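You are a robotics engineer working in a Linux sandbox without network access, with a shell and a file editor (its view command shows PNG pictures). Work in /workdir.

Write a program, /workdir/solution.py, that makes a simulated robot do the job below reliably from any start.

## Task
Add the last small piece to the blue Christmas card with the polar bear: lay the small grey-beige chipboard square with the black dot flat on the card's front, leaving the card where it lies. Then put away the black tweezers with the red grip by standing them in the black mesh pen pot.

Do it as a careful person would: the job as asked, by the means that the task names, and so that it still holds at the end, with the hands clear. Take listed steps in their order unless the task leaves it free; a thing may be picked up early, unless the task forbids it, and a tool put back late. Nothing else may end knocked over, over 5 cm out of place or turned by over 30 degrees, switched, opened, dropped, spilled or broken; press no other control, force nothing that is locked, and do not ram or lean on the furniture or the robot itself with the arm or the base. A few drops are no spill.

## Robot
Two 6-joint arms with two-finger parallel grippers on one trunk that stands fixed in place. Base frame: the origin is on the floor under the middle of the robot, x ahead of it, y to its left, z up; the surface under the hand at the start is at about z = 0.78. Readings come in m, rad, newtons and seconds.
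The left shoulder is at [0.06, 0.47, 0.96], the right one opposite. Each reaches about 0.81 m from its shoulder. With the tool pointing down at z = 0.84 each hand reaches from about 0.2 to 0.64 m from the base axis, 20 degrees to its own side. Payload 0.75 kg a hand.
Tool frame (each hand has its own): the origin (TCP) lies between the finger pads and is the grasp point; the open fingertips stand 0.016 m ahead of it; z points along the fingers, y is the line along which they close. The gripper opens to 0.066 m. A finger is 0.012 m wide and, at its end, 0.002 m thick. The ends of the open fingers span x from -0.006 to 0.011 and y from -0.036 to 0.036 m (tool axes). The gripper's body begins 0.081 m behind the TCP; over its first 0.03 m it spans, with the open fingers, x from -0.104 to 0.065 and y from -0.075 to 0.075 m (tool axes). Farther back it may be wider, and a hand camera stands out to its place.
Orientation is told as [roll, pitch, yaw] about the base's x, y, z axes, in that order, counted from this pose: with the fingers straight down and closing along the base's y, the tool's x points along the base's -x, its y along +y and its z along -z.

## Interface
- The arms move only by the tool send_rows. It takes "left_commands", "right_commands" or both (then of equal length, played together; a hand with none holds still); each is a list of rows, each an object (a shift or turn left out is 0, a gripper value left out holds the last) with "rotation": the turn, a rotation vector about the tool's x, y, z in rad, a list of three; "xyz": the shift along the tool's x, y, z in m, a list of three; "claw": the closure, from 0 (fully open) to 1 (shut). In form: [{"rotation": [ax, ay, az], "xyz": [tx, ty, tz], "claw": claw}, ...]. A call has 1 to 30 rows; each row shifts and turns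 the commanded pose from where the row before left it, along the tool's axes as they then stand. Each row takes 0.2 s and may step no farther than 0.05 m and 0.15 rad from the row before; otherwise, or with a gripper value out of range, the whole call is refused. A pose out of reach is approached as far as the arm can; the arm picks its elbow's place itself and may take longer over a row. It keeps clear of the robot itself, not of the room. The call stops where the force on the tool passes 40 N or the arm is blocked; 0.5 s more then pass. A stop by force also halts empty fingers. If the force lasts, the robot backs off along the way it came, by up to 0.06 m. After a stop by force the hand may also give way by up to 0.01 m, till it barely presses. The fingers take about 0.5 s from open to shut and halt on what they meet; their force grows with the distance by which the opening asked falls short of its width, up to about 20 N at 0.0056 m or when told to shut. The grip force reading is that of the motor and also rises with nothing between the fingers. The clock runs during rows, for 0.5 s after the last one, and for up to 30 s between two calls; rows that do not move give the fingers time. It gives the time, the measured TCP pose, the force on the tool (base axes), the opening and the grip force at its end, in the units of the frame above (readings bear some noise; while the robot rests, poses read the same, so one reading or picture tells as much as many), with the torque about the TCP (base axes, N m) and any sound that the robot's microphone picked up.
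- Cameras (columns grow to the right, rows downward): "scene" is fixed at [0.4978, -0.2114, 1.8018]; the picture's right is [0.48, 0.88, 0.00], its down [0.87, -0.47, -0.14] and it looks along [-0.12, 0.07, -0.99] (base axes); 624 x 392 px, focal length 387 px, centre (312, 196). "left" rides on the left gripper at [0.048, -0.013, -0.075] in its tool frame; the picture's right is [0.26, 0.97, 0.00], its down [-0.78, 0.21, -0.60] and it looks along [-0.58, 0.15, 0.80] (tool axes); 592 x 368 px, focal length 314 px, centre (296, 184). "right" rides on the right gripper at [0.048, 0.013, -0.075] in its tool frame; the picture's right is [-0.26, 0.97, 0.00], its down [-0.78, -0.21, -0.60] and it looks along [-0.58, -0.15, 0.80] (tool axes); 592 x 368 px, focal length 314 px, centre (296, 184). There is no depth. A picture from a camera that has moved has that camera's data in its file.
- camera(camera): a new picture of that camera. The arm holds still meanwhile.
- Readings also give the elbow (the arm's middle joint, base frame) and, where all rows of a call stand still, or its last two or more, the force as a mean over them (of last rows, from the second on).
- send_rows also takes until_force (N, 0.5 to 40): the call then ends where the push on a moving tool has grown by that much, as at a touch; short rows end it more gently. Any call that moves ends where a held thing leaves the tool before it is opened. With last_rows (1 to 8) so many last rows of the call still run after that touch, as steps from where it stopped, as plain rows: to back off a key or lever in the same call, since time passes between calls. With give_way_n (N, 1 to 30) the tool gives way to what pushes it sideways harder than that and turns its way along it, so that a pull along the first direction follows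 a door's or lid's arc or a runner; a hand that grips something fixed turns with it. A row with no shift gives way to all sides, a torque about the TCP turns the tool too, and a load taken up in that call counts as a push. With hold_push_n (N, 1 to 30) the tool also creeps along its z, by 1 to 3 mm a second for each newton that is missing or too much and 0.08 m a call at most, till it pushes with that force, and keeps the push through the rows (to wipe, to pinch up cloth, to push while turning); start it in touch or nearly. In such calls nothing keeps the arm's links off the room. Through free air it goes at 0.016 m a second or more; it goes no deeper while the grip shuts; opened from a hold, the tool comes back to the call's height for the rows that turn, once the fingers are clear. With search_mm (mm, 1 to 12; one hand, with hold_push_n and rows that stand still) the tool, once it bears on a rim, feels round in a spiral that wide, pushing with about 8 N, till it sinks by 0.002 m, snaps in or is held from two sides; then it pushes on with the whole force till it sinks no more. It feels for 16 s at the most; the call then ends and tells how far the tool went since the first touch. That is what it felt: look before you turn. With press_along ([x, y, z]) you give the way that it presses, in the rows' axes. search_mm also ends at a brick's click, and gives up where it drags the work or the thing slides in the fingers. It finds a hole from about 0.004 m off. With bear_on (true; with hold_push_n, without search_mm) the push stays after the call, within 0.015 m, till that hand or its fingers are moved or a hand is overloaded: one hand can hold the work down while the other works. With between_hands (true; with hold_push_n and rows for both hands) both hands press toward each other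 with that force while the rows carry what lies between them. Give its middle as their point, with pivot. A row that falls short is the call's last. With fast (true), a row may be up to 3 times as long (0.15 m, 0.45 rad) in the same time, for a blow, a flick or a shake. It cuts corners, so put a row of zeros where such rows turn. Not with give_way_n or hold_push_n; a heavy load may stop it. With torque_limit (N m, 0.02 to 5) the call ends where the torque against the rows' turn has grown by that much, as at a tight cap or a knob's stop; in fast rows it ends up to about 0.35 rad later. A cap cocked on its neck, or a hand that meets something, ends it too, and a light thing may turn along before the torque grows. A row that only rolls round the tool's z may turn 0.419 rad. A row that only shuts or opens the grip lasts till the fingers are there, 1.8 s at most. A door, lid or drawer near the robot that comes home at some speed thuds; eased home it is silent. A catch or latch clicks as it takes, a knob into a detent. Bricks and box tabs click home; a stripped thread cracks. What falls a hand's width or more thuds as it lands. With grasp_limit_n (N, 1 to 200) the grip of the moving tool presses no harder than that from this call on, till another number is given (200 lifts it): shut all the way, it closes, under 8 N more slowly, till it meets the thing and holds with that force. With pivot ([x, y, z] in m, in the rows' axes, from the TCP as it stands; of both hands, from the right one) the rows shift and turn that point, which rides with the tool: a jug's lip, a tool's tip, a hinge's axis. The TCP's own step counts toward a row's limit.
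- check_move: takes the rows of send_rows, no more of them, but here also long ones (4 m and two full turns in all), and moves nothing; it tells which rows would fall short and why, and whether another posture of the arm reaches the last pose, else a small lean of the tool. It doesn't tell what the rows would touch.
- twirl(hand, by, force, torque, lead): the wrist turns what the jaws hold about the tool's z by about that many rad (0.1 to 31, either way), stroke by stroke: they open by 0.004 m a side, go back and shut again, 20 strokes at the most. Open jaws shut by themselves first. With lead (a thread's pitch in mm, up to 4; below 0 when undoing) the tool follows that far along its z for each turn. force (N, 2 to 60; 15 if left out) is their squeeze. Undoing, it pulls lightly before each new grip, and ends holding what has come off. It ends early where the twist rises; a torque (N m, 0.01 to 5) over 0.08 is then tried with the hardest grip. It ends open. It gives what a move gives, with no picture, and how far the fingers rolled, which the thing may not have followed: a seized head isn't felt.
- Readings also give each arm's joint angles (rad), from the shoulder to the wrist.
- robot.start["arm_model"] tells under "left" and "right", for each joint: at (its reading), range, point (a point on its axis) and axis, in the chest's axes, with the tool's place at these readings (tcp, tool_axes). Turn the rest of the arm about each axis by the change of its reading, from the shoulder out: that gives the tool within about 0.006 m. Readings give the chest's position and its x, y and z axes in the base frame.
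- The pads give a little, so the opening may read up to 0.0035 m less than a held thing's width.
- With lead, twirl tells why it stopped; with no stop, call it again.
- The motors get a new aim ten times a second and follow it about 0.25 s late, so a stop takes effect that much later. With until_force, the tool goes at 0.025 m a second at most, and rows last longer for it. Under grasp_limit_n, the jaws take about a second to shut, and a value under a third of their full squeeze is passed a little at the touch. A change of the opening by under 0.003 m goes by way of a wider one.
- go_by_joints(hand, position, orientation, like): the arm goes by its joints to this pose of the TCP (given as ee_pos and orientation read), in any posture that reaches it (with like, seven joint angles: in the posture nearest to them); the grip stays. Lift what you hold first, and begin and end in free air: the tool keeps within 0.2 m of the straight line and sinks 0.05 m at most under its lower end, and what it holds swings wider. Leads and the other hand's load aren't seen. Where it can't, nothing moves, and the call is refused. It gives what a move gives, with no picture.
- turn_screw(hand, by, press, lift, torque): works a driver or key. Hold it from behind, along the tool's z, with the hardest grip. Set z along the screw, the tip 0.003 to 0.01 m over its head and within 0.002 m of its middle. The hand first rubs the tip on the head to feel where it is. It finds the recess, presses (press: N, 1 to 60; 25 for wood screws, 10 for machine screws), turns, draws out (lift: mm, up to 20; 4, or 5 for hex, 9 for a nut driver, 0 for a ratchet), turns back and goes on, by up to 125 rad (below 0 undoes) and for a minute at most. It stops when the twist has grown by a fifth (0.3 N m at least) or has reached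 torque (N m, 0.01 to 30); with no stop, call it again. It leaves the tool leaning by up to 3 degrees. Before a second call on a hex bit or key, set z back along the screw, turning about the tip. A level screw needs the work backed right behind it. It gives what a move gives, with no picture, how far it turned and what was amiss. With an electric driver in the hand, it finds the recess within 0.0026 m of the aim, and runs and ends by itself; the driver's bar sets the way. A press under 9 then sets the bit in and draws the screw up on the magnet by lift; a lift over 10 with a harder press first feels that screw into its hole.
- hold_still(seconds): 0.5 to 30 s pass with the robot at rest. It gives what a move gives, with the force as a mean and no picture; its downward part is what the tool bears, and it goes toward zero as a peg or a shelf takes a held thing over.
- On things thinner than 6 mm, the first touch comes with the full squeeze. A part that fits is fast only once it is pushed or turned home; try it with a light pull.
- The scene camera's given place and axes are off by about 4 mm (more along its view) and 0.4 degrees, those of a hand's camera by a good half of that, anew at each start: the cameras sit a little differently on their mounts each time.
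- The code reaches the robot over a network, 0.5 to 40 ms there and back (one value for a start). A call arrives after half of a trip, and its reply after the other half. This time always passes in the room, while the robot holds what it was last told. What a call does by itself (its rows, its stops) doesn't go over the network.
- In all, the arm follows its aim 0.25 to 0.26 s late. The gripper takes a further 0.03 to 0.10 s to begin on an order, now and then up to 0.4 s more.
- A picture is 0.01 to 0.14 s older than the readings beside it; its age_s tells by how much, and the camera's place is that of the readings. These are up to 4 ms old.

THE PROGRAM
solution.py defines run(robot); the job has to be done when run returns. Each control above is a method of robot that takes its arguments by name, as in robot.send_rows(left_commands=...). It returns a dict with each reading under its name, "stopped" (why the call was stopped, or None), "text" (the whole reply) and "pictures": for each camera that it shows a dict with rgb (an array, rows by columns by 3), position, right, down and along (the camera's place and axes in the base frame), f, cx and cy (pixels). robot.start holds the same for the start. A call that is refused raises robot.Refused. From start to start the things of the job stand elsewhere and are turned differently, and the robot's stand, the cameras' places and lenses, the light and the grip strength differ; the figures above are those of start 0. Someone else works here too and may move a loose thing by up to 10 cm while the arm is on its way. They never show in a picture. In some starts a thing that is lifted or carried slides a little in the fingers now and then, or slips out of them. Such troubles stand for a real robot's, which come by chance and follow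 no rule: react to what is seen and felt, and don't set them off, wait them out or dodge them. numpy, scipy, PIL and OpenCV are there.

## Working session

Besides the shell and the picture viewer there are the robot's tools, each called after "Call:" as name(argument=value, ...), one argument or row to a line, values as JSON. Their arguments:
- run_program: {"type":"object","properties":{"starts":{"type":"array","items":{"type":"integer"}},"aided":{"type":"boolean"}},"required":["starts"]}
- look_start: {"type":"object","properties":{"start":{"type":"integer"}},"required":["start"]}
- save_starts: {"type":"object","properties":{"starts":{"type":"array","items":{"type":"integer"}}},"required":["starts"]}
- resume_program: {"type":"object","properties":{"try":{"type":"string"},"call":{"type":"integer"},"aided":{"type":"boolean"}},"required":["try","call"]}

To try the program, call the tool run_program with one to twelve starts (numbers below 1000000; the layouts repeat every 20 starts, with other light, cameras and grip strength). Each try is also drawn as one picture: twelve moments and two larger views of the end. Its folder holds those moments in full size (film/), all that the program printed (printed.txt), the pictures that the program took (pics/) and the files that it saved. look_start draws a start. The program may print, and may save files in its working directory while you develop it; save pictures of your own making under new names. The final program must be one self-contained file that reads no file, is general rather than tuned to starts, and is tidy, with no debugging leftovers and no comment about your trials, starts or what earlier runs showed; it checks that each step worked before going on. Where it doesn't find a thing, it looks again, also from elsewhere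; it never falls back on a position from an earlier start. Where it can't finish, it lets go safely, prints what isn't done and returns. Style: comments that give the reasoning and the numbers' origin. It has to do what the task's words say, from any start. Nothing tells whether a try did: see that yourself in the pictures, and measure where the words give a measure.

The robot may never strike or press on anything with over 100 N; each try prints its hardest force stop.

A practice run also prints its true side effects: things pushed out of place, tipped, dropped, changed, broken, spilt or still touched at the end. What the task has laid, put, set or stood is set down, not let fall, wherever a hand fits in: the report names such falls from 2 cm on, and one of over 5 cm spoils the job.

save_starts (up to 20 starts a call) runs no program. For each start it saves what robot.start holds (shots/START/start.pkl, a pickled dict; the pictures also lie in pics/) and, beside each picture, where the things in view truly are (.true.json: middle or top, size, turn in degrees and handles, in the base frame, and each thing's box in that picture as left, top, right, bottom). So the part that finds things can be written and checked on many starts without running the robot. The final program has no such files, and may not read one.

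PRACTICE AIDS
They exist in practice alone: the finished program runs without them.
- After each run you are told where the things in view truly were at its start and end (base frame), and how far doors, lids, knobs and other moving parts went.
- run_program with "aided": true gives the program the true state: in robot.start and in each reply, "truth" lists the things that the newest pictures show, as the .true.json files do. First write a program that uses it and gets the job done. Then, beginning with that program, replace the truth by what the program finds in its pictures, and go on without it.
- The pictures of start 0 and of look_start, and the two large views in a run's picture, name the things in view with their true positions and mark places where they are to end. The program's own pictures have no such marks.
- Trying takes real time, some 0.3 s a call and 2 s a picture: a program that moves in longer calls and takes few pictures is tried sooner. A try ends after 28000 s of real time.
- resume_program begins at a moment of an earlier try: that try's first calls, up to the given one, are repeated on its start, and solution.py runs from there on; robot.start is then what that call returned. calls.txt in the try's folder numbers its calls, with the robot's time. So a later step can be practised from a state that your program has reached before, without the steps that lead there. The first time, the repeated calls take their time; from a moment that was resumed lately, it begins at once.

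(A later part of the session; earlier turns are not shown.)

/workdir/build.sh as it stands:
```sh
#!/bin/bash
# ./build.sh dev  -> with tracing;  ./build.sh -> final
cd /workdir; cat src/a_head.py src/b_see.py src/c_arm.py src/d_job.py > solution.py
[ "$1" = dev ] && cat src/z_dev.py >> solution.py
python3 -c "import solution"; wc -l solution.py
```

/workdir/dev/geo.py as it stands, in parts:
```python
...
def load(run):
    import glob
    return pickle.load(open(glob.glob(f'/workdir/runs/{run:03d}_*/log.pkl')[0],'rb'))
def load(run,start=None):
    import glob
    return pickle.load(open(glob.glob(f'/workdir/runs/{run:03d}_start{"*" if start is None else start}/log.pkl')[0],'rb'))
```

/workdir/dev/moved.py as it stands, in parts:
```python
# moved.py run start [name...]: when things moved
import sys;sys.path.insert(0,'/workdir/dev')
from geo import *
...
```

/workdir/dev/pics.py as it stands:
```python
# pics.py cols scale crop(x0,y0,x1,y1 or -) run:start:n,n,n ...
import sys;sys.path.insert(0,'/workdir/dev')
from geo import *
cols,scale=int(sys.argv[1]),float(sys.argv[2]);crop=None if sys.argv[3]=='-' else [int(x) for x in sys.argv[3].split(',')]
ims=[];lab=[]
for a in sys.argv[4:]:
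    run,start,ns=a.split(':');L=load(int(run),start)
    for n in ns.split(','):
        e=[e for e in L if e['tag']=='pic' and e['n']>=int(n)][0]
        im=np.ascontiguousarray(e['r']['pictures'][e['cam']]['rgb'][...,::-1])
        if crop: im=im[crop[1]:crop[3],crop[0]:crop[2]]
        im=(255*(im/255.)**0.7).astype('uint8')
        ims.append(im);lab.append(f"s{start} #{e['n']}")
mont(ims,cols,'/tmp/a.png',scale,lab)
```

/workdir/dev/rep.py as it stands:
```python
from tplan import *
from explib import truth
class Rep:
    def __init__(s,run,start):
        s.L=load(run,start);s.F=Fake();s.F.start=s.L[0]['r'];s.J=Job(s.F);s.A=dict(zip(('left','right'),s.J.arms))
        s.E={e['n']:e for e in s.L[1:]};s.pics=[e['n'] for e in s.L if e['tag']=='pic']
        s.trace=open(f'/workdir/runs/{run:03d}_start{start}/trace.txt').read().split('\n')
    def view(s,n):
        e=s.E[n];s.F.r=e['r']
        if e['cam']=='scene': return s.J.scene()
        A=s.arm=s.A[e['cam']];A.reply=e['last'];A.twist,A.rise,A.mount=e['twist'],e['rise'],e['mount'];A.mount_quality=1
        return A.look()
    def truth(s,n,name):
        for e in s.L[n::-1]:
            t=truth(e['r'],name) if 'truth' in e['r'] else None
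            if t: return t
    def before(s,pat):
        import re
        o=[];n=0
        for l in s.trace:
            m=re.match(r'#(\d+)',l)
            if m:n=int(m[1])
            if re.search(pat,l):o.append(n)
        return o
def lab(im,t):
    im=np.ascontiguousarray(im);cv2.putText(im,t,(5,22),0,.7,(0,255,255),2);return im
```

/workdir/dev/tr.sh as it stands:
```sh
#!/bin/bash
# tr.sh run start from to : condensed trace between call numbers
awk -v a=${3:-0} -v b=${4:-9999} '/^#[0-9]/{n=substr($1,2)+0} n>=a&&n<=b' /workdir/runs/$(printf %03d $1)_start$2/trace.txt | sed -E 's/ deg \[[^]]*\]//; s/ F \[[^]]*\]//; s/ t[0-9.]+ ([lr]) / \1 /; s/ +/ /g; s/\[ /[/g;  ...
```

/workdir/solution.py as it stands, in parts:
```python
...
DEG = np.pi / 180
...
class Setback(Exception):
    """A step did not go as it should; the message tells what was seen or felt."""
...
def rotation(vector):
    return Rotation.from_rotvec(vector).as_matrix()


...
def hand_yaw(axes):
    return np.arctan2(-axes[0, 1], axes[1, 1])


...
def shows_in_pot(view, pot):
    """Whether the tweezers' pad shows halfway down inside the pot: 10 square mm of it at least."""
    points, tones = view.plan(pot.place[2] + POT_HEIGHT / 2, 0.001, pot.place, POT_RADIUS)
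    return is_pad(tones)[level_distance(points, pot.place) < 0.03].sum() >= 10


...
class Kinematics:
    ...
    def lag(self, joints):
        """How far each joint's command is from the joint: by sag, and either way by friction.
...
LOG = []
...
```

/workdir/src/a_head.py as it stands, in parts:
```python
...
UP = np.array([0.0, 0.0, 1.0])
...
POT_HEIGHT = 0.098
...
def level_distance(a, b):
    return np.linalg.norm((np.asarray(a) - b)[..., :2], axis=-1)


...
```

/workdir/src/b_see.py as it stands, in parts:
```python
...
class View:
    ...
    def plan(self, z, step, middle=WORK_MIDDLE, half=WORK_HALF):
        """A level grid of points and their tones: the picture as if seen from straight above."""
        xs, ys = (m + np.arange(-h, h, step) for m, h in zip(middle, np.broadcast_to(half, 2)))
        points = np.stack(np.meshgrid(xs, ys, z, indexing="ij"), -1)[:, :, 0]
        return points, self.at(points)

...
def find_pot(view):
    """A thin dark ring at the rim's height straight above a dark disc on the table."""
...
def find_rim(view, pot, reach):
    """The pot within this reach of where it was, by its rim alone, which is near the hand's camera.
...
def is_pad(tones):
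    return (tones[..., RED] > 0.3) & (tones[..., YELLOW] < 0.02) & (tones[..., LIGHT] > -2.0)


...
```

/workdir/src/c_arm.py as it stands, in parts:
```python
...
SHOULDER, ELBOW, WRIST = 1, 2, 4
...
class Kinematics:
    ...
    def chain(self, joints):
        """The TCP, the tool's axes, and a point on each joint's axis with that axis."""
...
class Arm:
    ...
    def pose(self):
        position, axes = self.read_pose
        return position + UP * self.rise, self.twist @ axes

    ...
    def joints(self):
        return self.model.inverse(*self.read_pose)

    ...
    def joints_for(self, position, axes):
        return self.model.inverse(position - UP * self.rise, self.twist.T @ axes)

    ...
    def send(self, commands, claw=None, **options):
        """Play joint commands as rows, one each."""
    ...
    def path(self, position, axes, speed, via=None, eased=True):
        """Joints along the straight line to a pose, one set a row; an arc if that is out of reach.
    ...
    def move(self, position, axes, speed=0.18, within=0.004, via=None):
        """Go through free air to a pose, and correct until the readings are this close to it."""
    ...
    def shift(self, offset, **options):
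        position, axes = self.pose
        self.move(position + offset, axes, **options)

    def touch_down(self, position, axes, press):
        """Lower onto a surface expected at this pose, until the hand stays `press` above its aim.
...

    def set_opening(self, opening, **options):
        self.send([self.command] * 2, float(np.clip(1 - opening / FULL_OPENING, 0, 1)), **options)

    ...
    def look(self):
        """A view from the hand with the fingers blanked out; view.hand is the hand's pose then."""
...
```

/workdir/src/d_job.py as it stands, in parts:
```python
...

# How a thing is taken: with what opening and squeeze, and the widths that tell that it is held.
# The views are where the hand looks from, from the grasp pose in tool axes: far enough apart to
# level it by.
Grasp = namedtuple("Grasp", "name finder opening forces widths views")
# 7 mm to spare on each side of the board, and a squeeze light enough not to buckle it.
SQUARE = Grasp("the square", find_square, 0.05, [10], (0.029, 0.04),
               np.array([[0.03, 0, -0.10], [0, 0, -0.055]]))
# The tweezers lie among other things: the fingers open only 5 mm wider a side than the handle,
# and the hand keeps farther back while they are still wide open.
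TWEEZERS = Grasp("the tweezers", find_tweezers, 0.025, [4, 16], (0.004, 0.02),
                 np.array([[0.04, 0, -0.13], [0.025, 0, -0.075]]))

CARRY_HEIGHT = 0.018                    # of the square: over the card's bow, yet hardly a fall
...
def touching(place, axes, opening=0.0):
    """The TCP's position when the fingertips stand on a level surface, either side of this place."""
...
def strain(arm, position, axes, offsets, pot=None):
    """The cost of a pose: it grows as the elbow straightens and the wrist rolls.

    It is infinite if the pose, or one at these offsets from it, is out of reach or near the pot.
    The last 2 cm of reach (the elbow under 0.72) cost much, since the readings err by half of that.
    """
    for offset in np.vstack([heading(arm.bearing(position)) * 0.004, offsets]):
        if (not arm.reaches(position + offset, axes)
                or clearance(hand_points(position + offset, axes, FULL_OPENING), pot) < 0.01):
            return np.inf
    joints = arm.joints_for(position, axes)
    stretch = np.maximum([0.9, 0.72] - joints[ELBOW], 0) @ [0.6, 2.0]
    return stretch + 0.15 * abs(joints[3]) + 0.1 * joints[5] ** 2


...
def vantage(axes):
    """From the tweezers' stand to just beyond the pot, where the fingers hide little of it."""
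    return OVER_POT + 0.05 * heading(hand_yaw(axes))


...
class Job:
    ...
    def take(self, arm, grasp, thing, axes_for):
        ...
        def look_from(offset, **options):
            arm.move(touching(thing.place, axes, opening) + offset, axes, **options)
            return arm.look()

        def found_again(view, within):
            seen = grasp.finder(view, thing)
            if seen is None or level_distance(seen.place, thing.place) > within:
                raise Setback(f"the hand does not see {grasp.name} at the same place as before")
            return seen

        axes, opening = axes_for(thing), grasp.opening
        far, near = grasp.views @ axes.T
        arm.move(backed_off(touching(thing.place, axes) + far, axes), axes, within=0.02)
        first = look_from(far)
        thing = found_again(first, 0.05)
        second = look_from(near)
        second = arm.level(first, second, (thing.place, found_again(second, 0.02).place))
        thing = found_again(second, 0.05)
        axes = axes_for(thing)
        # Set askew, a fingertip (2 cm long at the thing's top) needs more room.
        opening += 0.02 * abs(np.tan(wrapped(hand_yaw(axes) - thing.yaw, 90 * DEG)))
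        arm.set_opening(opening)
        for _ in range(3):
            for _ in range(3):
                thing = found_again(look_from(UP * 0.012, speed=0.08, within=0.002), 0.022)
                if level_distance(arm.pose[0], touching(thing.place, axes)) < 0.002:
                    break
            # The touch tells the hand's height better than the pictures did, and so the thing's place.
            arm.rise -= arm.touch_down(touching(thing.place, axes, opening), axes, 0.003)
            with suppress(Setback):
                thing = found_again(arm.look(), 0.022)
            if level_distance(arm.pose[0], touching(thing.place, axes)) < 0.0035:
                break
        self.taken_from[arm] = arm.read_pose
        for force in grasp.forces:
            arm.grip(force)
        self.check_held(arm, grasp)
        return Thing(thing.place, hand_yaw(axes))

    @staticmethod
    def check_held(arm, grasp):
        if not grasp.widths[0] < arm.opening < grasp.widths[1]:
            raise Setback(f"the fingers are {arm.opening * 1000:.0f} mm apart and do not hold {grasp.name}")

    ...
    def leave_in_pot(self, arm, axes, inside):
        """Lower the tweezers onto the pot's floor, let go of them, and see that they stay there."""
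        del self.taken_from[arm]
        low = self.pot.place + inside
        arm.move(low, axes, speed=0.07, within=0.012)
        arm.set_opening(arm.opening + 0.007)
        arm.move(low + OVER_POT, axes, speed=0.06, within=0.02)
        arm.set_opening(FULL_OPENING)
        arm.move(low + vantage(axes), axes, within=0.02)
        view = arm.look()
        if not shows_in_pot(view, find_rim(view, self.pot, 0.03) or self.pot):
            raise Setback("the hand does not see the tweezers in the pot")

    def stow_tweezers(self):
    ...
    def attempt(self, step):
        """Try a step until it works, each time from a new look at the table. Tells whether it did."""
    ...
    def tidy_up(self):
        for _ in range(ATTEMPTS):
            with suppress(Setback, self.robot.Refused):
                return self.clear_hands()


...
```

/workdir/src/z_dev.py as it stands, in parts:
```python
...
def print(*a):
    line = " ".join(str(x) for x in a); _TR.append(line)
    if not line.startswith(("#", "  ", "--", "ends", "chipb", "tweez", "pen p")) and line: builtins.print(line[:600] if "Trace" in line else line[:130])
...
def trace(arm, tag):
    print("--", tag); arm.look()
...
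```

```bash
cd /workdir && dev/tr.sh 19 105 62 93 | grep -v "open\|find_pot\|find_card\|find_sq\|shows" | awk '/look/{printf "%s ", $1; next} {print}'; python3 dev/pics.py 3 1.0 90,0,510,260 19:105:66,72,78,85,90,148 19:110:105,111,150; cd dev; python3 - <<'EOF'
from rep import *
R=Rep(19,106);v=R.view(11);A=R.arm;p,ax=A.pose
print(A.joints_for(p-UP*.016,ax),A.model.limits.T)
EOF
```

```text
 find_tweezers [657.1 -231.2 786. ] y84.0
#64(1) r mv [.607 -.396 0.93 ] err [-1.6 -1.1 -1.5] w66.0/0.1 
#65(1) r mv [.624 -.348 .876] err [-0.4 -0.4 -0.5] w66.0/0.1 
#66(1)  find_tweezers [660.3 -198. 786. ] y84.0
#67(1) r mv [.639 -.268 .845] err [-0.1 -1.4 -1.7] w66.0/0.2 
#68(1)  find_tweezers [659.9 -209.9 786. ] y84.0
#68(0) r level twist [-1.9 0.2 -1. ] rise -0.7 w66.0/0.2 
 find_tweezers [659.2 -217.7 786. ] y86.0
#70(1) r mv [.656 -.221 .819] err [-0.2 0.6 -0.3] w27.0/0.0 
#71(1)  find_tweezers [660.7 -215.7 786. ] y86.0
#73(2) r mv [.657 -.219 .819] err [-0.7 -0.1 -0.5] w27.0/0.1 
#74(1)  find_tweezers [660.5 -215.9 786. ] y86.0
#76(2) r touch_down to [.657 -.220 .807] err [4.7 1.1 8.9] w26.7/0.2 
#77(1)  find_tweezers [655.2 -234.7 786. ] y84.0
#80(3) r mv [.652 -.238 .819] err [-0.6 -0.1 -1.5] w27.0/0.1 
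#81(1)  find_tweezers [654.7 -234.6 786. ] y84.0
#83(2) r touch_down to [.651 -.238 .807] err [1.7 0.5 2.8] w27.0/0.2 
#84(1)  find_tweezers [652.2 -242.9 786. ] y84.0
#85(1) r mv [.649 -.247 .819] err [1.4 -0. 0.7] w27.0/0.1 
#86(1)  find_tweezers [652.8 -240. 786. ] y84.0
#87(1) r mv [.649 -.244 .819] err [0.6 0.2 -1.2] w27.0/0.1 
#88(1)  find_tweezers [652.4 -240.5 786. ] y84.0
#90(2) r touch_down to [.649 -.244 .807] err [0.5 0.6 -0.5] w27.0/0.5 
#91(1)  find_tweezers [651.7 -242.6 786. ] y82.0
#93(2) r grip w0.0/19.5 
[ 0.68822592  0.32887343  2.18338451 -0.11678551  0.24621633  0.12563709] [[-3.02433 -1.78514  0.52    -3.02433  0.25    -3.02433]
 [ 3.02433  1.19173  3.07669  3.02433  2.03     3.02433]]
```

View /tmp/a.png

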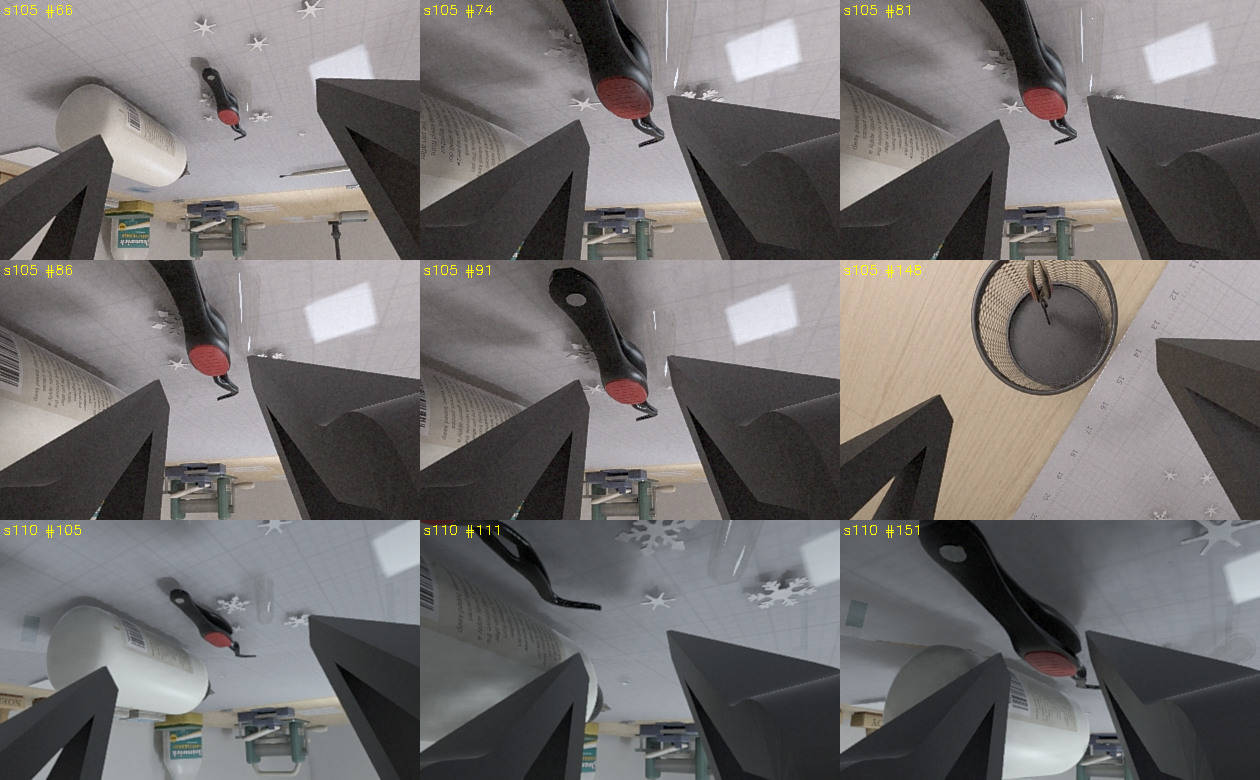

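```bash
cd /workdir && python3 - <<'EOF'
import glob,re,numpy as np
tw,sq=[],[]
for f in sorted(glob.glob('runs/01[3-69]_*/trace.txt')):
    first=False
    for l in open(f):
        if ' level ' in l: first=True
        m=re.search(r'touch_down to \[\s*(\S+).*?err \[(.*?)\].* w(\d+)',l)
        if m and first and not l.rstrip().endswith('!') and ' ! ' not in l:
            first=False;(tw if int(m[3])<45 else sq).append((float(m[2].split()[2]),f[5:17]))
for a in (tw,sq):
    z=np.array([x[0] for x in a]);print(len(z),z.mean().round(1),z.std().round(1),sorted(a)[:3],sorted(a)[-6:])
EOF
cat dev/tplan.py | head -40; cd dev; python3 - <<'EOF'
from rep import *
import glob
for d in sorted(glob.glob('/workdir/runs/01[569]_*')):
    run,st=int(d.split('/')[-1][:3]),int(d.split('start')[-1]);R=Rep(run,st)
    ns=[n for n in R.before('shows_in_pot') if R.E[n].get('cam') in('right','left')]
    if not ns: continue
    v=R.view(ns[-1]); sc=R.view(R.pics[-1]); p0=find_pot(sc)
    if p0 is None: continue
    pot=find_rim(v,p0,.04) or p0;o=[]
    for vv,pp in((v,pot),(sc,p0)):
        points,t=vv.plan(pp.place[2]+POT_HEIGHT/2,.001,pp.place,.05);r=level_distance(points,pp.place)
        o+=[[int(is_pad(t)[r<k].sum()) for k in(.03,.039,.045)]]
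    print(run,st,*o,end=' | ')
EOF
```

```text
77 0.9 2.0 [(-4.5, '016_start70/'), (-2.6, '013_start34/'), (-1.9, '019_start100')] [(3.7, '014_start46/'), (3.8, '014_start53/'), (4.4, '014_start52/'), (5.8, '019_start105'), (6.1, '019_start101'), (8.9, '019_start105')]
59 -0.7 1.3 [(-6.0, '013_start26/'), (-3.1, '019_start108'), (-2.6, '019_start107')] [(0.9, '013_start31/'), (0.9, '014_start51/'), (0.9, '014_start53/'), (1.0, '015_start65/'), (1.4, '014_start51/'), (1.5, '015_start51/')]
from tarm import *
exec(open('/workdir/src/d_job.py').read())
from colstat import tr
def ypr(a):
    e=Rotation.from_matrix(a@np.diag([-1.,1,-1])).as_euler('ZXY',degrees=True);return (round(e[0]),round(-e[2]),round(e[1]))
if __name__=='__main__':
  for s in range(20):
    F=Fake();F.start=pickle.load(open(f'/workdir/shots/{s}/start.pkl','rb'))
    J=Job(F);v=View(F.start['pictures']['scene'],J.wood);T=tr(s)
    th=lambda n,z=.78:Thing(np.r_[T[n]['centre'][:2],z],T[n]['yaw']*DEG if 'yaw' in T[n] else np.arctan2(T[n]['axis'][1],T[n]['axis'][0])+np.pi/2)
    sq,cd,pot,tw=th('chipboard square'),th('card front'),th('pen pot'),th('tweezers',.786);tw=Thing(tw.place-.007*heading(81*DEG),76*DEG)
    t=time.time();o=[s];goal=goal_on(cd);p=plan_square(J.arms,sq,goal,pot)
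    if p:
        y=easiest_yaw(p[0],goal,p[2],ALL_TURNS,pot)[1];a0,a1=hand_axes(p[1],p[2]),hand_axes(y,p[2])
        o+=[p[0].side[0],round(p[2]/DEG),'el %.2f %.2f'%(p[0].joints_for(touching(sq.place,a0),a0)[2],p[0].joints_for(touching(goal.place,a1),a1)[2]),round(wrapped(y-cd.yaw,np.pi/2)/DEG),round(time.time()-t,1)]
    t=time.time();a,_,ax=plan_tweezers(J.arms,[tw],pot);pos=touching(tw.place,ax,.026);t1=time.time()-t
    tail,points=(on_thing(Thing(tw.place,hand_yaw(ax)),ENDS)-pos)@ax
    a.reply=dict(a.reply,right_ee_pos=pos)
    t=time.time();st,off=plan_standing(a,np.array([tail,points]),pot)
    o+=['|',a.side[0],ypr(ax),a.joints_for(pos,ax)[1:3].round(2),round(t1,1),ypr(st),a.joints_for(pot.place+off,st).round(1),((off+st@points)*1e3).round(),round(1e3*clearance(hand_points(pot.place+off,st,.021),pot)),round(time.time()-t,1)]
    print(*o)
15 51 [132, 132, 132] [98, 98, 98] | 15 60 [72, 72, 72] [72, 72, 72] | 15 61 [220, 220, 220] [183, 233, 233] | 15 62 [143, 143, 143] [99, 99, 99] | 15 63 [84, 120, 120] [59, 63, 65] | 15 67 [12, 12, 12] [1, 2, 2] | 16 60 [207, 207, 207] [152, 152, 152] | 16 64 [139, 139, 139] [95, 95, 95] | 16 65 [135, 135, 135] [4, 4, 4] | 16 68 [215, 215, 215] [96, 96, 97] | 16 70 [210, 210, 210] [230, 271, 271] | 16 79 [113, 113, 113] [6, 6, 6] | 19 100 [186, 186, 186] [116, 116, 116] | 19 101 [145, 145, 145] [165, 165, 165] | 19 102 [17, 19, 19] [5, 9, 9] | 19 103 [189, 189, 189] [142, 142, 142] | 19 104 [164, 173, 173] [0, 0, 0] | 19 105 [1, 14, 14] [78, 85, 85] | 19 106 [76, 76, 76] [134, 134, 134] | 19 107 [150, 150, 150] [173, 174, 174] | 19 109 [56, 56, 56] [6, 6, 6] | 19 110 [159, 167, 167] [86, 88, 88] | 19 111 [65, 65, 65] [3, 3, 3] | 
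```

```bash
cd /workdir && tail -22 runs/017_start51/solution.py; sed -n 58,66p runs/019_start105/calls.txt | cut -c1-120; sed -n 66,73p runs/019_start104/calls.txt | cut -c1-120; dev/tr.sh 19 101 34 62 | grep -v "open\|find_pot\|find_card\|find_sq\|shows" | awk '/look/{printf "%s ", $1; next} {print}'
```

```text
        print("   ", name, None if r is None else f"{(r.place * 1e3).round(1)} y{r.yaw / DEG:.1f}" if isinstance(r, Thing) else r)
        return r
    globals()[name] = g
for _n in ("find_square", "find_card", "find_pot", "find_rim", "find_tweezers", "shows_in_pot"): _wrapf(_n)
SQUARE = SQUARE._replace(finder=find_square); TWEEZERS = TWEEZERS._replace(finder=find_tweezers)
def trace(arm, tag):
    print("--", tag); arm.look()
_run = run
def run(robot):
    print(_truth(robot.start))
    spy = _Spy(robot)
    try: _run(spy); spy.camera(camera="scene"); print("# end", _truth(LOG[-1]["r"]))
    except Exception: print("Trace", traceback.format_exc()[-550:])
    finally: pickle.dump(LOG, open("log.pkl", "wb")); open("trace.txt", "w").write("\n".join(_TR) + "\n")
def _run(robot):
    if "arm_model" not in robot.start or len(robot.start.get("pictures", {})) < 3:
        builtins.print("start keys", list(robot.start), list(robot.start.get("pictures", {})))
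        robot.start = dict(pickle.load(open("/workdir/runs/014_start51/log.pkl", "rb"))[0]["r"], **{k: v for k, v in robot.start.items() if k != "pictures"})
        LOG[0]["r"] = robot.start
    job = Job(robot)
    job.attempt(job.stow_tweezers)
    job.tidy_up()
58 108.5 s send_rows
59 110.6 s send_rows
60 113.3 s send_rows
61 119.7 s send_rows
62 121.6 s send_rows
63 121.7 s camera
64 129.4 s send_rows
65 130.9 s send_rows
66 130.9 s camera
66 109.6 s send_rows
67 112.2 s send_rows
68 118.5 s send_rows
69 119.7 s send_rows
70 119.7 s camera
71 127.1 s send_rows
72 128.7 s send_rows
73 128.7 s camera
#34(1) r mv [.607 -.354 0.93 ] err [-0.9 -0.9 -3.1] w66.0/0.1 
#35(1) r mv [.633 -.310 .876] err [-1. -1.1 -1.3] w66.0/0.1 
#36(1)  find_tweezers [680. -214.8 786. ] y80.0
#37(1) r mv [.645 -.279 .845] err [0.1 1. -0.4] w66.0/0.1 
#38(1)  find_tweezers [679.1 -211. 786. ] y80.0
#38(0) r level twist [3.9 3.9 0.5] rise 5.0 w66.0/0.1 
 find_tweezers [684. -188.4 786. ] y78.0
#40(1) r mv [.680 -.191 .819] err [0.8 1.4 0.9] w28.1/0.1 
#41(1)  find_tweezers [691.3 -182.4 786. ] y78.0
#43(2) r mv [.687 -.185 .819] err [0.4 1.3 -1.1] w28.1/0.2 
#44(1)  find_tweezers [691.8 -182.3 786. ] y78.0
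#46(2) r touch_down to [.687 -.185 .807] err [2.8 0.4 6.1] w28.1/0.1 
#47(1)  find_tweezers [684.8 -193.9 786. ] y76.0
#49(2) r mv [.681 -.197 .819] err [-1. 0.4 1. ] w28.1/0.0 
#50(1)  find_tweezers [684.7 -194. 786. ] y78.0
#54(4) r touch_down to [.680 -.197 .807] err [1.5 1. -2.9] w28.1/0.1 
#55(1)  find_tweezers [689.5 -185.4 786. ] y76.0
#56(1) r mv [.685 -.188 .819] err [-0.2 -0.1 1.2] w28.1/0.0 
#57(1)  find_tweezers [688.2 -189.1 786. ] y76.0
#60(3) r mv [.684 -.192 .819] err [1. 0.2 1.7] w28.1/0.0 
#61(1)  find_tweezers [687.9 -189.1 786. ] y76.0
```

```bash
cd /workdir && python3 - <<'EOF'
import sys
sys.path.insert(0,'/workdir/dev'); from sub import sub
sub('c_arm.py',[('''    def set_opening(self, opening, **options):
''','''    def lift_off(self, height):
        """Raise the fingertips by a millimetre or so. Only the wrist moves that finely."""
        goal = self.pose[0][2] + height
        tcp, _, points, axes = self.model.chain(self.joints)
        levers = np.cross(axes, tcp - points)[:, 2] * (np.arange(6) > ELBOW)
        for _ in range(8):
            if self.pose[0][2] >= goal:
                break
            self.send([self.command + 0.0007 * levers / (levers @ levers)])

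    def set_opening(self, opening, **options):
''')])
sub('d_job.py',[('''# How a thing is taken: with what opening and squeeze, and the widths that tell that it is held.
# The views are where the hand looks from, from the grasp pose in tool axes: far enough apart to
# level it by.
Grasp = namedtuple("Grasp", "name finder opening forces widths views")
# 7 mm to spare on each side of the board, and a squeeze light enough not to buckle it.
SQUARE = Grasp("the square", find_square, 0.05, [10], (0.029, 0.04),
               np.array([[0.03, 0, -0.10], [0, 0, -0.055]]))
# The tweezers lie among other things: the fingers open only 5 mm wider a side than the handle,
# and the hand keeps farther back while they are still wide open.
TWEEZERS = Grasp("the tweezers", find_tweezers, 0.025, [4, 16], (0.004, 0.02),
                 np.array([[0.04, 0, -0.13], [0.025, 0, -0.075]]))
''','''# How a thing is taken: with what opening, how far above the surface, with what squeezes one after
# the other (N), and the widths that tell that it is held. The views are where the hand looks from,
# from the grasp pose in tool axes: far enough apart to level it by.
Grasp = namedtuple("Grasp", "name finder opening height forces widths views")
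# 7 mm to spare on each side of the board, and a squeeze light enough not to buckle it.
SQUARE = Grasp("the square", find_square, 0.05, 0.0, [10], (0.029, 0.04),
               np.array([[0.03, 0, -0.10], [0, 0, -0.055]]))
# The tweezers lie among other things: the fingers open only 5 mm wider a side than the handle,
# pass over bits of paper as they shut, slowly at first, and keep farther back while wide open.
TWEEZERS = Grasp("the tweezers", find_tweezers, 0.025, 0.0007, [4, 8], (0.004, 0.02),
                 np.array([[0.04, 0, -0.13], [0.025, 0, -0.075]]))
'''),
('''    The last 2 cm of reach (the elbow under 0.72) cost much, since the readings err by half of that.
''','''    The last 2 cm of reach (the elbow under 0.72) and the last 7 degrees of the wrist's bend cost
    much, since the errors of the readings may use them up.
'''),
('''    return stretch + 0.15 * abs(joints[3]) + 0.1 * joints[5] ** 2
''','''    cramp = 8 * max(7 * DEG - np.abs(arm.model.limits[WRIST] - joints[WRIST]).min(), 0)
    return stretch + cramp + 0.15 * abs(joints[3]) + 0.1 * joints[5] ** 2
'''),
('''        for _ in range(3):
            for _ in range(3):
                thing = found_again(look_from(UP * 0.012, speed=0.08, within=0.002), 0.022)
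                if level_distance(arm.pose[0], touching(thing.place, axes)) < 0.002:
                    break
            # The touch tells the hand's height better than the pictures did, and so the thing's place.
            arm.rise -= arm.touch_down(touching(thing.place, axes, opening), axes, 0.003)
            with suppress(Setback):
                thing = found_again(arm.look(), 0.022)
            if level_distance(arm.pose[0], touching(thing.place, axes)) < 0.0035:
                break
        self.taken_from[arm] = arm.read_pose
''','''        for _ in range(3):
            for _ in range(3):
                thing = found_again(look_from(UP * 0.012, speed=0.08, within=0.002), 0.022)
                if in_place(0.003, 0.0015):
                    break
            early = arm.touch_down(touching(thing.place, axes, opening), axes, 0.003)
            if early > 0.007:
                # The pictures give the height to 2 mm, so a finger stands on something: ease it aside.
                arm.set_opening(opening + 0.012)
                arm.shift(UP * 0.005, speed=0.03)
                arm.set_opening(opening)
                continue
            # The touch tells the hand's height better than the pictures did, and so the thing's place.
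            arm.rise -= early
            with suppress(Setback):
                thing = found_again(arm.look(), 0.022)
            if in_place(0.0065, 0.0035):
                break
        arm.lift_off(grasp.height)
        self.taken_from[arm] = arm.read_pose
'''),
('''        axes, opening = axes_for(thing), grasp.opening
''','''        def in_place(lengthwise, crosswise):
            miss = (arm.pose[0] - touching(thing.place, axes)) @ rotation(UP * hand_yaw(axes))
            return abs(miss[0]) < lengthwise and abs(miss[1]) < crosswise

        axes, opening = axes_for(thing), grasp.opening
'''),
('''        arm.move(low + vantage(axes), axes, within=0.02)
        view = arm.look()
        if not shows_in_pot(view, find_rim(view, self.pot, 0.03) or self.pot):
            raise Setback("the hand does not see the tweezers in the pot")
''','''        # Edge on, the pad hardly shows; then the hand looks again from the side nearer its shoulder.
        for aside in (0.0, 0.05 * np.sign((arm.shoulder - low) @ axes[:, 1])):
            arm.move(low + vantage(axes) + aside * axes[:, 1], axes, within=0.02)
            view = arm.look()
            if shows_in_pot(view, find_rim(view, self.pot, 0.03) or self.pot):
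                return
        raise Setback("the hand does not see the tweezers in the pot")
''')])
EOF
cd dev; python3 tplan.py | cut -c1-110; cd ..
cat > src/z_res.py <<'EOF'
def _run(robot):
    robot.start = dict(pickle.load(open("/workdir/runs/RUNDIR/log.pkl", "rb"))[0]["r"], **{k: v for k, v in robot.start.items() if k != "pictures"})
    LOG[0]["r"] = robot.last = robot.start
    job = Job(robot)
    job.attempt(job.stow_tweezers)
    job.tidy_up()
EOF
./build.sh dev; sed s/RUNDIR/019_start105/ src/z_res.py >> solution.py
```

```text
0 r 10 el 1.19 1.73 0 0.2 | r (68, 42, -8) [1.07 0.84] 0.1 (-15, -26, 0) [0.4 0.5 1.6 0.3 1.4 0.6] [ 1. -0. 18
1 l 10 el 1.69 1.18 0 0.2 | r (68, 42, -8) [1.07 0.84] 0.1 (15, -26, 0) [0.5 0.4 1.8 0.1 1.4 0.2] [ 1.  0. 18.
2 l 10 el 1.76 1.11 0 0.2 | r (68, 42, -8) [1.07 0.83] 0.0 (30, -26, 0) [ 0.3  0.3  1.9 -0.1  1.4 -0.1] [ 1.  
3 r 20 el 1.02 1.64 0 0.2 | r (68, 42, -8) [1.07 0.84] 0.0 (15, -26, 0) [0.5 0.3 1.9 0.1 1.4 0.2] [ 1.  0. 18.
4 l 0 el 1.65 1.05 0 0.1 | r (68, 42, -8) [1.07 0.84] 0.0 (60, -26, 0) [ 0.5  0.5  1.6 -0.2  1.4 -0.5] [ 0.  1
5 l 28 el 1.96 1.16 0 0.2 | r (68, 42, -8) [1.07 0.84] 0.1 (-45, -26, 0) [0.4 0.5 1.5 0.4 1.3 1. ] [ 1. -1. 18
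6 l 10 el 2.01 1.03 0 0.1 | r (68, 42, -8) [1.07 0.84] 0.0 (45, -26, 0) [ 0.3  0.5  1.6 -0.2  1.5 -0.4] [ 1.  
7 l 28 el 1.90 1.02 0 0.2 | r (68, 42, -12) [1.11 0.76] 0.0 (15, -26, 0) [0.6 0.4 1.8 0.1 1.4 0.3] [ 1.  0. 18
8 r 28 el 0.76 1.58 0 0.2 | r (68, 42, -8) [1.07 0.83] 0.0 (75, -26, 0) [ 0.5  0.6  1.5 -0.3  1.4 -0.7] [ 0.  
9 l 10 el 2.00 1.19 0 0.2 | r (68, 42, -8) [1.07 0.84] 0.0 (15, -26, 0) [0.6 0.4 1.7 0.2 1.4 0.3] [ 1.  0. 18.
10 l 0 el 1.95 1.29 0 0.1 | r (68, 42, -12) [1.11 0.76] 0.0 (60, -26, 0) [ 0.4  0.5  1.6 -0.3  1.4 -0.5] [ 0. 
11 l 0 el 1.81 1.21 0 0.1 | r (68, 42, -8) [1.07 0.84] 0.1 (-15, -26, 0) [0.5 0.5 1.6 0.3 1.4 0.6] [ 1. -0. 18
12 l 10 el 1.96 1.19 0 0.2 | r (68, 42, -8) [1.07 0.84] 0.0 (30, -26, 0) [ 0.3  0.4  1.7 -0.1  1.5 -0.2] [ 1. 
13 l 0 el 1.75 1.18 0 0.1 | r (68, 42, -8) [1.07 0.84] 0.1 (0, -26, 0) [0.4 0.5 1.6 0.2 1.5 0.3] [ 1.  0. 18.]
14 l 10 el 1.94 1.11 0 0.2 | r (68, 42, -8) [1.07 0.84] 0.0 (30, -26, 0) [ 0.3  0.3  1.9 -0.1  1.4 -0.2] [ 1. 
15 l 10 el 1.71 1.12 0 0.2 | r (68, 42, -8) [1.07 0.84] 0.0 (15, -26, 0) [0.5 0.3 1.9 0.1 1.4 0.2] [ 1.  0. 18
16 l 0 el 1.78 1.02 0 0.1 | r (68, 42, -12) [1.11 0.76] 0.0 (45, -26, 0) [ 0.4  0.5  1.6 -0.2  1.5 -0.3] [ 1. 
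17 l 28 el 1.79 1.06 0 0.2 | r (68, 42, -8) [1.07 0.84] 0.0 (15, -26, 0) [0.5 0.4 1.7 0.1 1.4 0.2] [ 1.  0. 18
18 l 20 el 1.98 1.19 0 0.2 | r (68, 42, -8) [1.07 0.84] 0.1 (30, -26, 0) [ 0.3  0.3  1.9 -0.1  1.4 -0.2] [ 1. 
19 l 20 el 2.01 1.08 -15 0.2 | r (68, 42, -8) [1.07 0.84] 0.0 (-30, -26, 0) [0.4 0.5 1.5 0.4 1.4 0.8] [ 1. -1.
1381 solution.py
```

Call:
resume_program(
  try="019_start105",
  call=62,
  aided=true,
)

```text
start 105: the program ran to its end; ended at 252 s after 49 calls; force stops 0; side effects: none; picture: runs/022_start105/film.png
truly, at the start (base frame, m): chipboard square middle [0.388, 0.221, 0.781], turned 165.0 degrees; tweezers middle [0.688, -0.189, 0.791], turned -99.0 degrees; pen pot middle [0.441, -0.239, 0.829], turned -70.0 degrees; ribbon bow middle [0.372, -0.069, 0.786], turned to -0.0 degrees (shut -4.0, open 60.0); ribbon bow middle [0.347, -0.086, 0.783], turned to -4.5 degrees (shut -9.0, open 60.0); card front middle [0.402, -0.063, 0.782], turned to -0.0 degrees (shut 0.0, open 172.0); wax pick middle [0.587, 0.013, 0.79], turned 99.0 degrees
truly, at the end (base frame, m): chipboard square middle [0.411, -0.054, 0.785], turned 104.0 degrees; tweezers middle [0.654, -0.213, 0.795], turned -99.0 degrees; pen pot middle [0.441, -0.239, 0.829], turned -70.0 degrees; filming light switch middle [0.45, 0.531, 1.257], slid to -0.0 (shut 0.0, open 0.01); card offcut middle [0.525, 0.618, 0.784], turned -91.0 degrees; scrap tray middle [0.525, 0.63, 0.792], turned -90.0 degrees; card offcut middle [0.525, 0.642, 0.784], turned -87.0 degrees; card offcut middle [0.525, 0.666, 0.784], turned -83.0 degrees
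truly, parts that move: ribbon bow turns from -4 (shut) to 60 (open) degrees: -0 at the start, -4 to -0 on the way, -4 at the end; ribbon bow turns from -9 (shut) to 60 (open) degrees: -4.5 at the start, -4.5 to -3.9 on the way, -4.5 at the end; card front turns from 0 (shut) to 172 (open) degrees: -0 at the start, -0 to -0 on the way, -0 at the end; filming light switch slides from 0 (shut) to 10 (open) mm: -0 at the start, -0 to -0 on the way, -0 at the end; tweezer grip turns from 0 (shut) to 4 (open) degrees: -0 at the start, -0 to -0 on the way, -0 at the end; sequin box lid turns from 0 (shut) to 150 (open) degrees: -0 at the start, -0 to -0 on the way, -0 at the end; ribbon bow turns from -4 (shut) to 60 (open) degrees: -3.8 at the start, -3.8 to -3.8 on the way, -3.8 at the end
Setback: the hand does not see the tweezers at the same place as before
Setback: the hand does not see the tweezers at the same place as before
Setback: the hand does not see the tweezers at the same place as before
Setback: the hand does not see the tweezers at the same place as before
Setback: the hand does not see the tweezers at the same place as before
Setback: the hand does not see the tweezers at the same place as before
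Setback: the hand does not see the tweezers at the same place as before
Setback: the hand does not see the tweezers at the same place as before
```

```bash
cd /workdir; dev/tr.sh 22 105 0 8 | head -20
```

```text
chipboar[.411, -.054, .785] y104.0 t0 tweezers[.654, -.213, .795] y-99.0 t178 pen pot[.441, -.239, .829] y-70.0 t0
 find_pot [446. -244. 780.] y0.0
 shows_in_pot False
 find_square [414.9 -57.7 786. ] y104.0
 find_card [410. -70. 780.] y284.0
 find_tweezers [657.1 -230.8 786. ] y84.0
#2(1) r mv [.607 -.396 0.93 ] err [-1.7 -3.5 -2.3] w66.0/0.0 
#3(1) r mv [.624 -.348 .876] err [-1.6 -1.7 -2.1] w66.0/0.1 
#4(1) r look w66.0/0.1 
 find_tweezers [672. -174. 786.] y84.0
Setback: the hand does not see the tweezers at the same place as before
#5(1) r mv [.606 -.398 0.93 ] err [-3.5 -4. -3.4] w66.0/0.0 
#6(1) r mv [0.25 -.519 1.1001] err [-2.5 0.4 -0.1] w66.0/0.0 
 find_pot [446. -244. 780.] y0.0
 shows_in_pot False
 find_square [414.8 -57.8 786. ] y104.8
 find_card [410. -70. 780.] y284.0
 find_tweezers [657.1 -231.1 786. ] y84.0
#8(1) r mv [.607 -.396 0.93 ] err [-0.7 -0.5 -0.5] w66.0/0.1 
```

```bash
cd /workdir && python3 - <<'EOF'
import glob,re,numpy as np
out={'tweezers':[],'square':[]}
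for f in sorted(glob.glob('runs/01[3-69]_*/trace.txt')+glob.glob('runs/021_*/trace.txt')):
    h={'tweezers':[],'square':[]};pend=None
    for l in open(f):
        m=re.search(r'find_(tweezers|square) \[(.*?)\]',l)
        if m:
            h[m[1]].append(np.array(m[2].split(),float)[:2]);last=m[1]
            if pend:
                s,a,b,c=h[last][-4:];out[last].append([np.linalg.norm(a-s),np.linalg.norm(b-a),np.linalg.norm(c-b),np.linalg.norm(c-s),np.linalg.norm(pend)]);pend=None
        m=re.search(r'level twist \[(.*?)\]',l)
        if m and ' ! ' not in l: pend=[float(x) for x in m[1].split()]
for k,a in out.items():
    a=np.array(a);print(k,len(a));print(np.percentile(a,[50,90,100],axis=0).round(1)); print(np.sort(a[:,0])[-6:].round())
EOF
```

```text
tweezers 83
[[16.9  3.1 14.9 12.5  2.8]
 [27.1  7.7 26.6 21.5  4.5]
 [37.3 11.9 29.5 26.1  5.5]]
[29. 30. 32. 33. 33. 37.]
square 64
[[ 8.9  3.   3.5  6.5  3.2]
 [17.3  4.4  5.3 14.4  4.3]
 [24.9  7.  10.  23.1  6.8]]
[18. 22. 22. 23. 25. 25.]
```

```bash
cd /workdir && python3 - <<'EOF'
import sys
sys.path.insert(0,'/workdir/dev'); from sub import sub
sub('d_job.py',[('''        thing = found_again(first, 0.05)
''','''        thing = found_again(first, 0.06)    # in this slanting view a tilt of 6 degrees shifts it by 4 cm
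''')])
EOF
cat > src/z_res.py <<'EOF'
def _run(robot):
    now = robot.start
    LOG[0]["r"] = robot.start = pickle.load(open("/workdir/runs/RUNDIR/log.pkl", "rb"))[0]["r"]
    job = Job(robot)
    for arm in job.arms:
        arm.reply = now; arm.command = arm.joints + arm.model.lag(arm.joints)[0]; arm.adrift = True
    job.attempt(job.stow_tweezers)
    job.tidy_up()
EOF
./build.sh dev; sed s/RUNDIR/019_start105/ src/z_res.py >> solution.py
```

```text
1381 solution.py
```

Call:
resume_program(
  try="019_start105",
  call=62,
  aided=true,
)

```text
start 105: the program ran to its end; ended at 320 s after 111 calls; force stops 0; side effects: none; picture: runs/023_start105/film.png
truly, at the start (base frame, m): chipboard square middle [0.388, 0.221, 0.781], turned 165.0 degrees; tweezers middle [0.688, -0.189, 0.791], turned -99.0 degrees; pen pot middle [0.441, -0.239, 0.829], turned -70.0 degrees; ribbon bow middle [0.372, -0.069, 0.786], turned to -0.0 degrees (shut -4.0, open 60.0); ribbon bow middle [0.347, -0.086, 0.783], turned to -4.5 degrees (shut -9.0, open 60.0); card front middle [0.402, -0.063, 0.782], turned to -0.0 degrees (shut 0.0, open 172.0); wax pick middle [0.587, 0.013, 0.79], turned 99.0 degrees
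truly, at the end (base frame, m): chipboard square middle [0.416, -0.051, 0.785], turned 14.0 degrees; pen pot middle [0.44, -0.238, 0.829], turned -69.0 degrees; filming light switch middle [0.45, 0.531, 1.257], slid to -0.0 (shut 0.0, open 0.01); card offcut middle [0.525, 0.594, 0.784], turned -95.0 degrees; card offcut middle [0.525, 0.618, 0.784], turned -91.0 degrees; scrap tray middle [0.525, 0.63, 0.792], turned -90.0 degrees; card offcut middle [0.525, 0.642, 0.784], turned -87.0 degrees; card offcut middle [0.525, 0.666, 0.784], turned -83.0 degrees
truly, parts that move: ribbon bow turns from -4 (shut) to 60 (open) degrees: -0 at the start, -4 to -0 on the way, -4 at the end; ribbon bow turns from -9 (shut) to 60 (open) degrees: -4.5 at the start, -4.5 to -4.5 on the way, -4.5 at the end; card front turns from 0 (shut) to 172 (open) degrees: -0 at the start, -0 to -0 on the way, -0 at the end; filming light switch slides from 0 (shut) to 10 (open) mm: -0 at the start, -0 to -0 on the way, -0 at the end; tweezer grip turns from 0 (shut) to 4 (open) degrees: -0 at the start, -0 to -0 on the way, -0 at the end; sequin box lid turns from 0 (shut) to 150 (open) degrees: -0 at the start, -0 to -0 on the way, -0 at the end; ribbon bow turns from -4 (shut) to 60 (open) degrees: -4 at the start, -4 to -4 on the way, -4 at the end; ribbon bow turns from -9 (shut) to 60 (open) degrees: -4.2 at the start, -4.2 to -4.2 on the way, -4.2 at the end
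Setback: the fingers are 0 mm apart and do not hold the tweezers
Setback: the square had left its place and is laid anew
```

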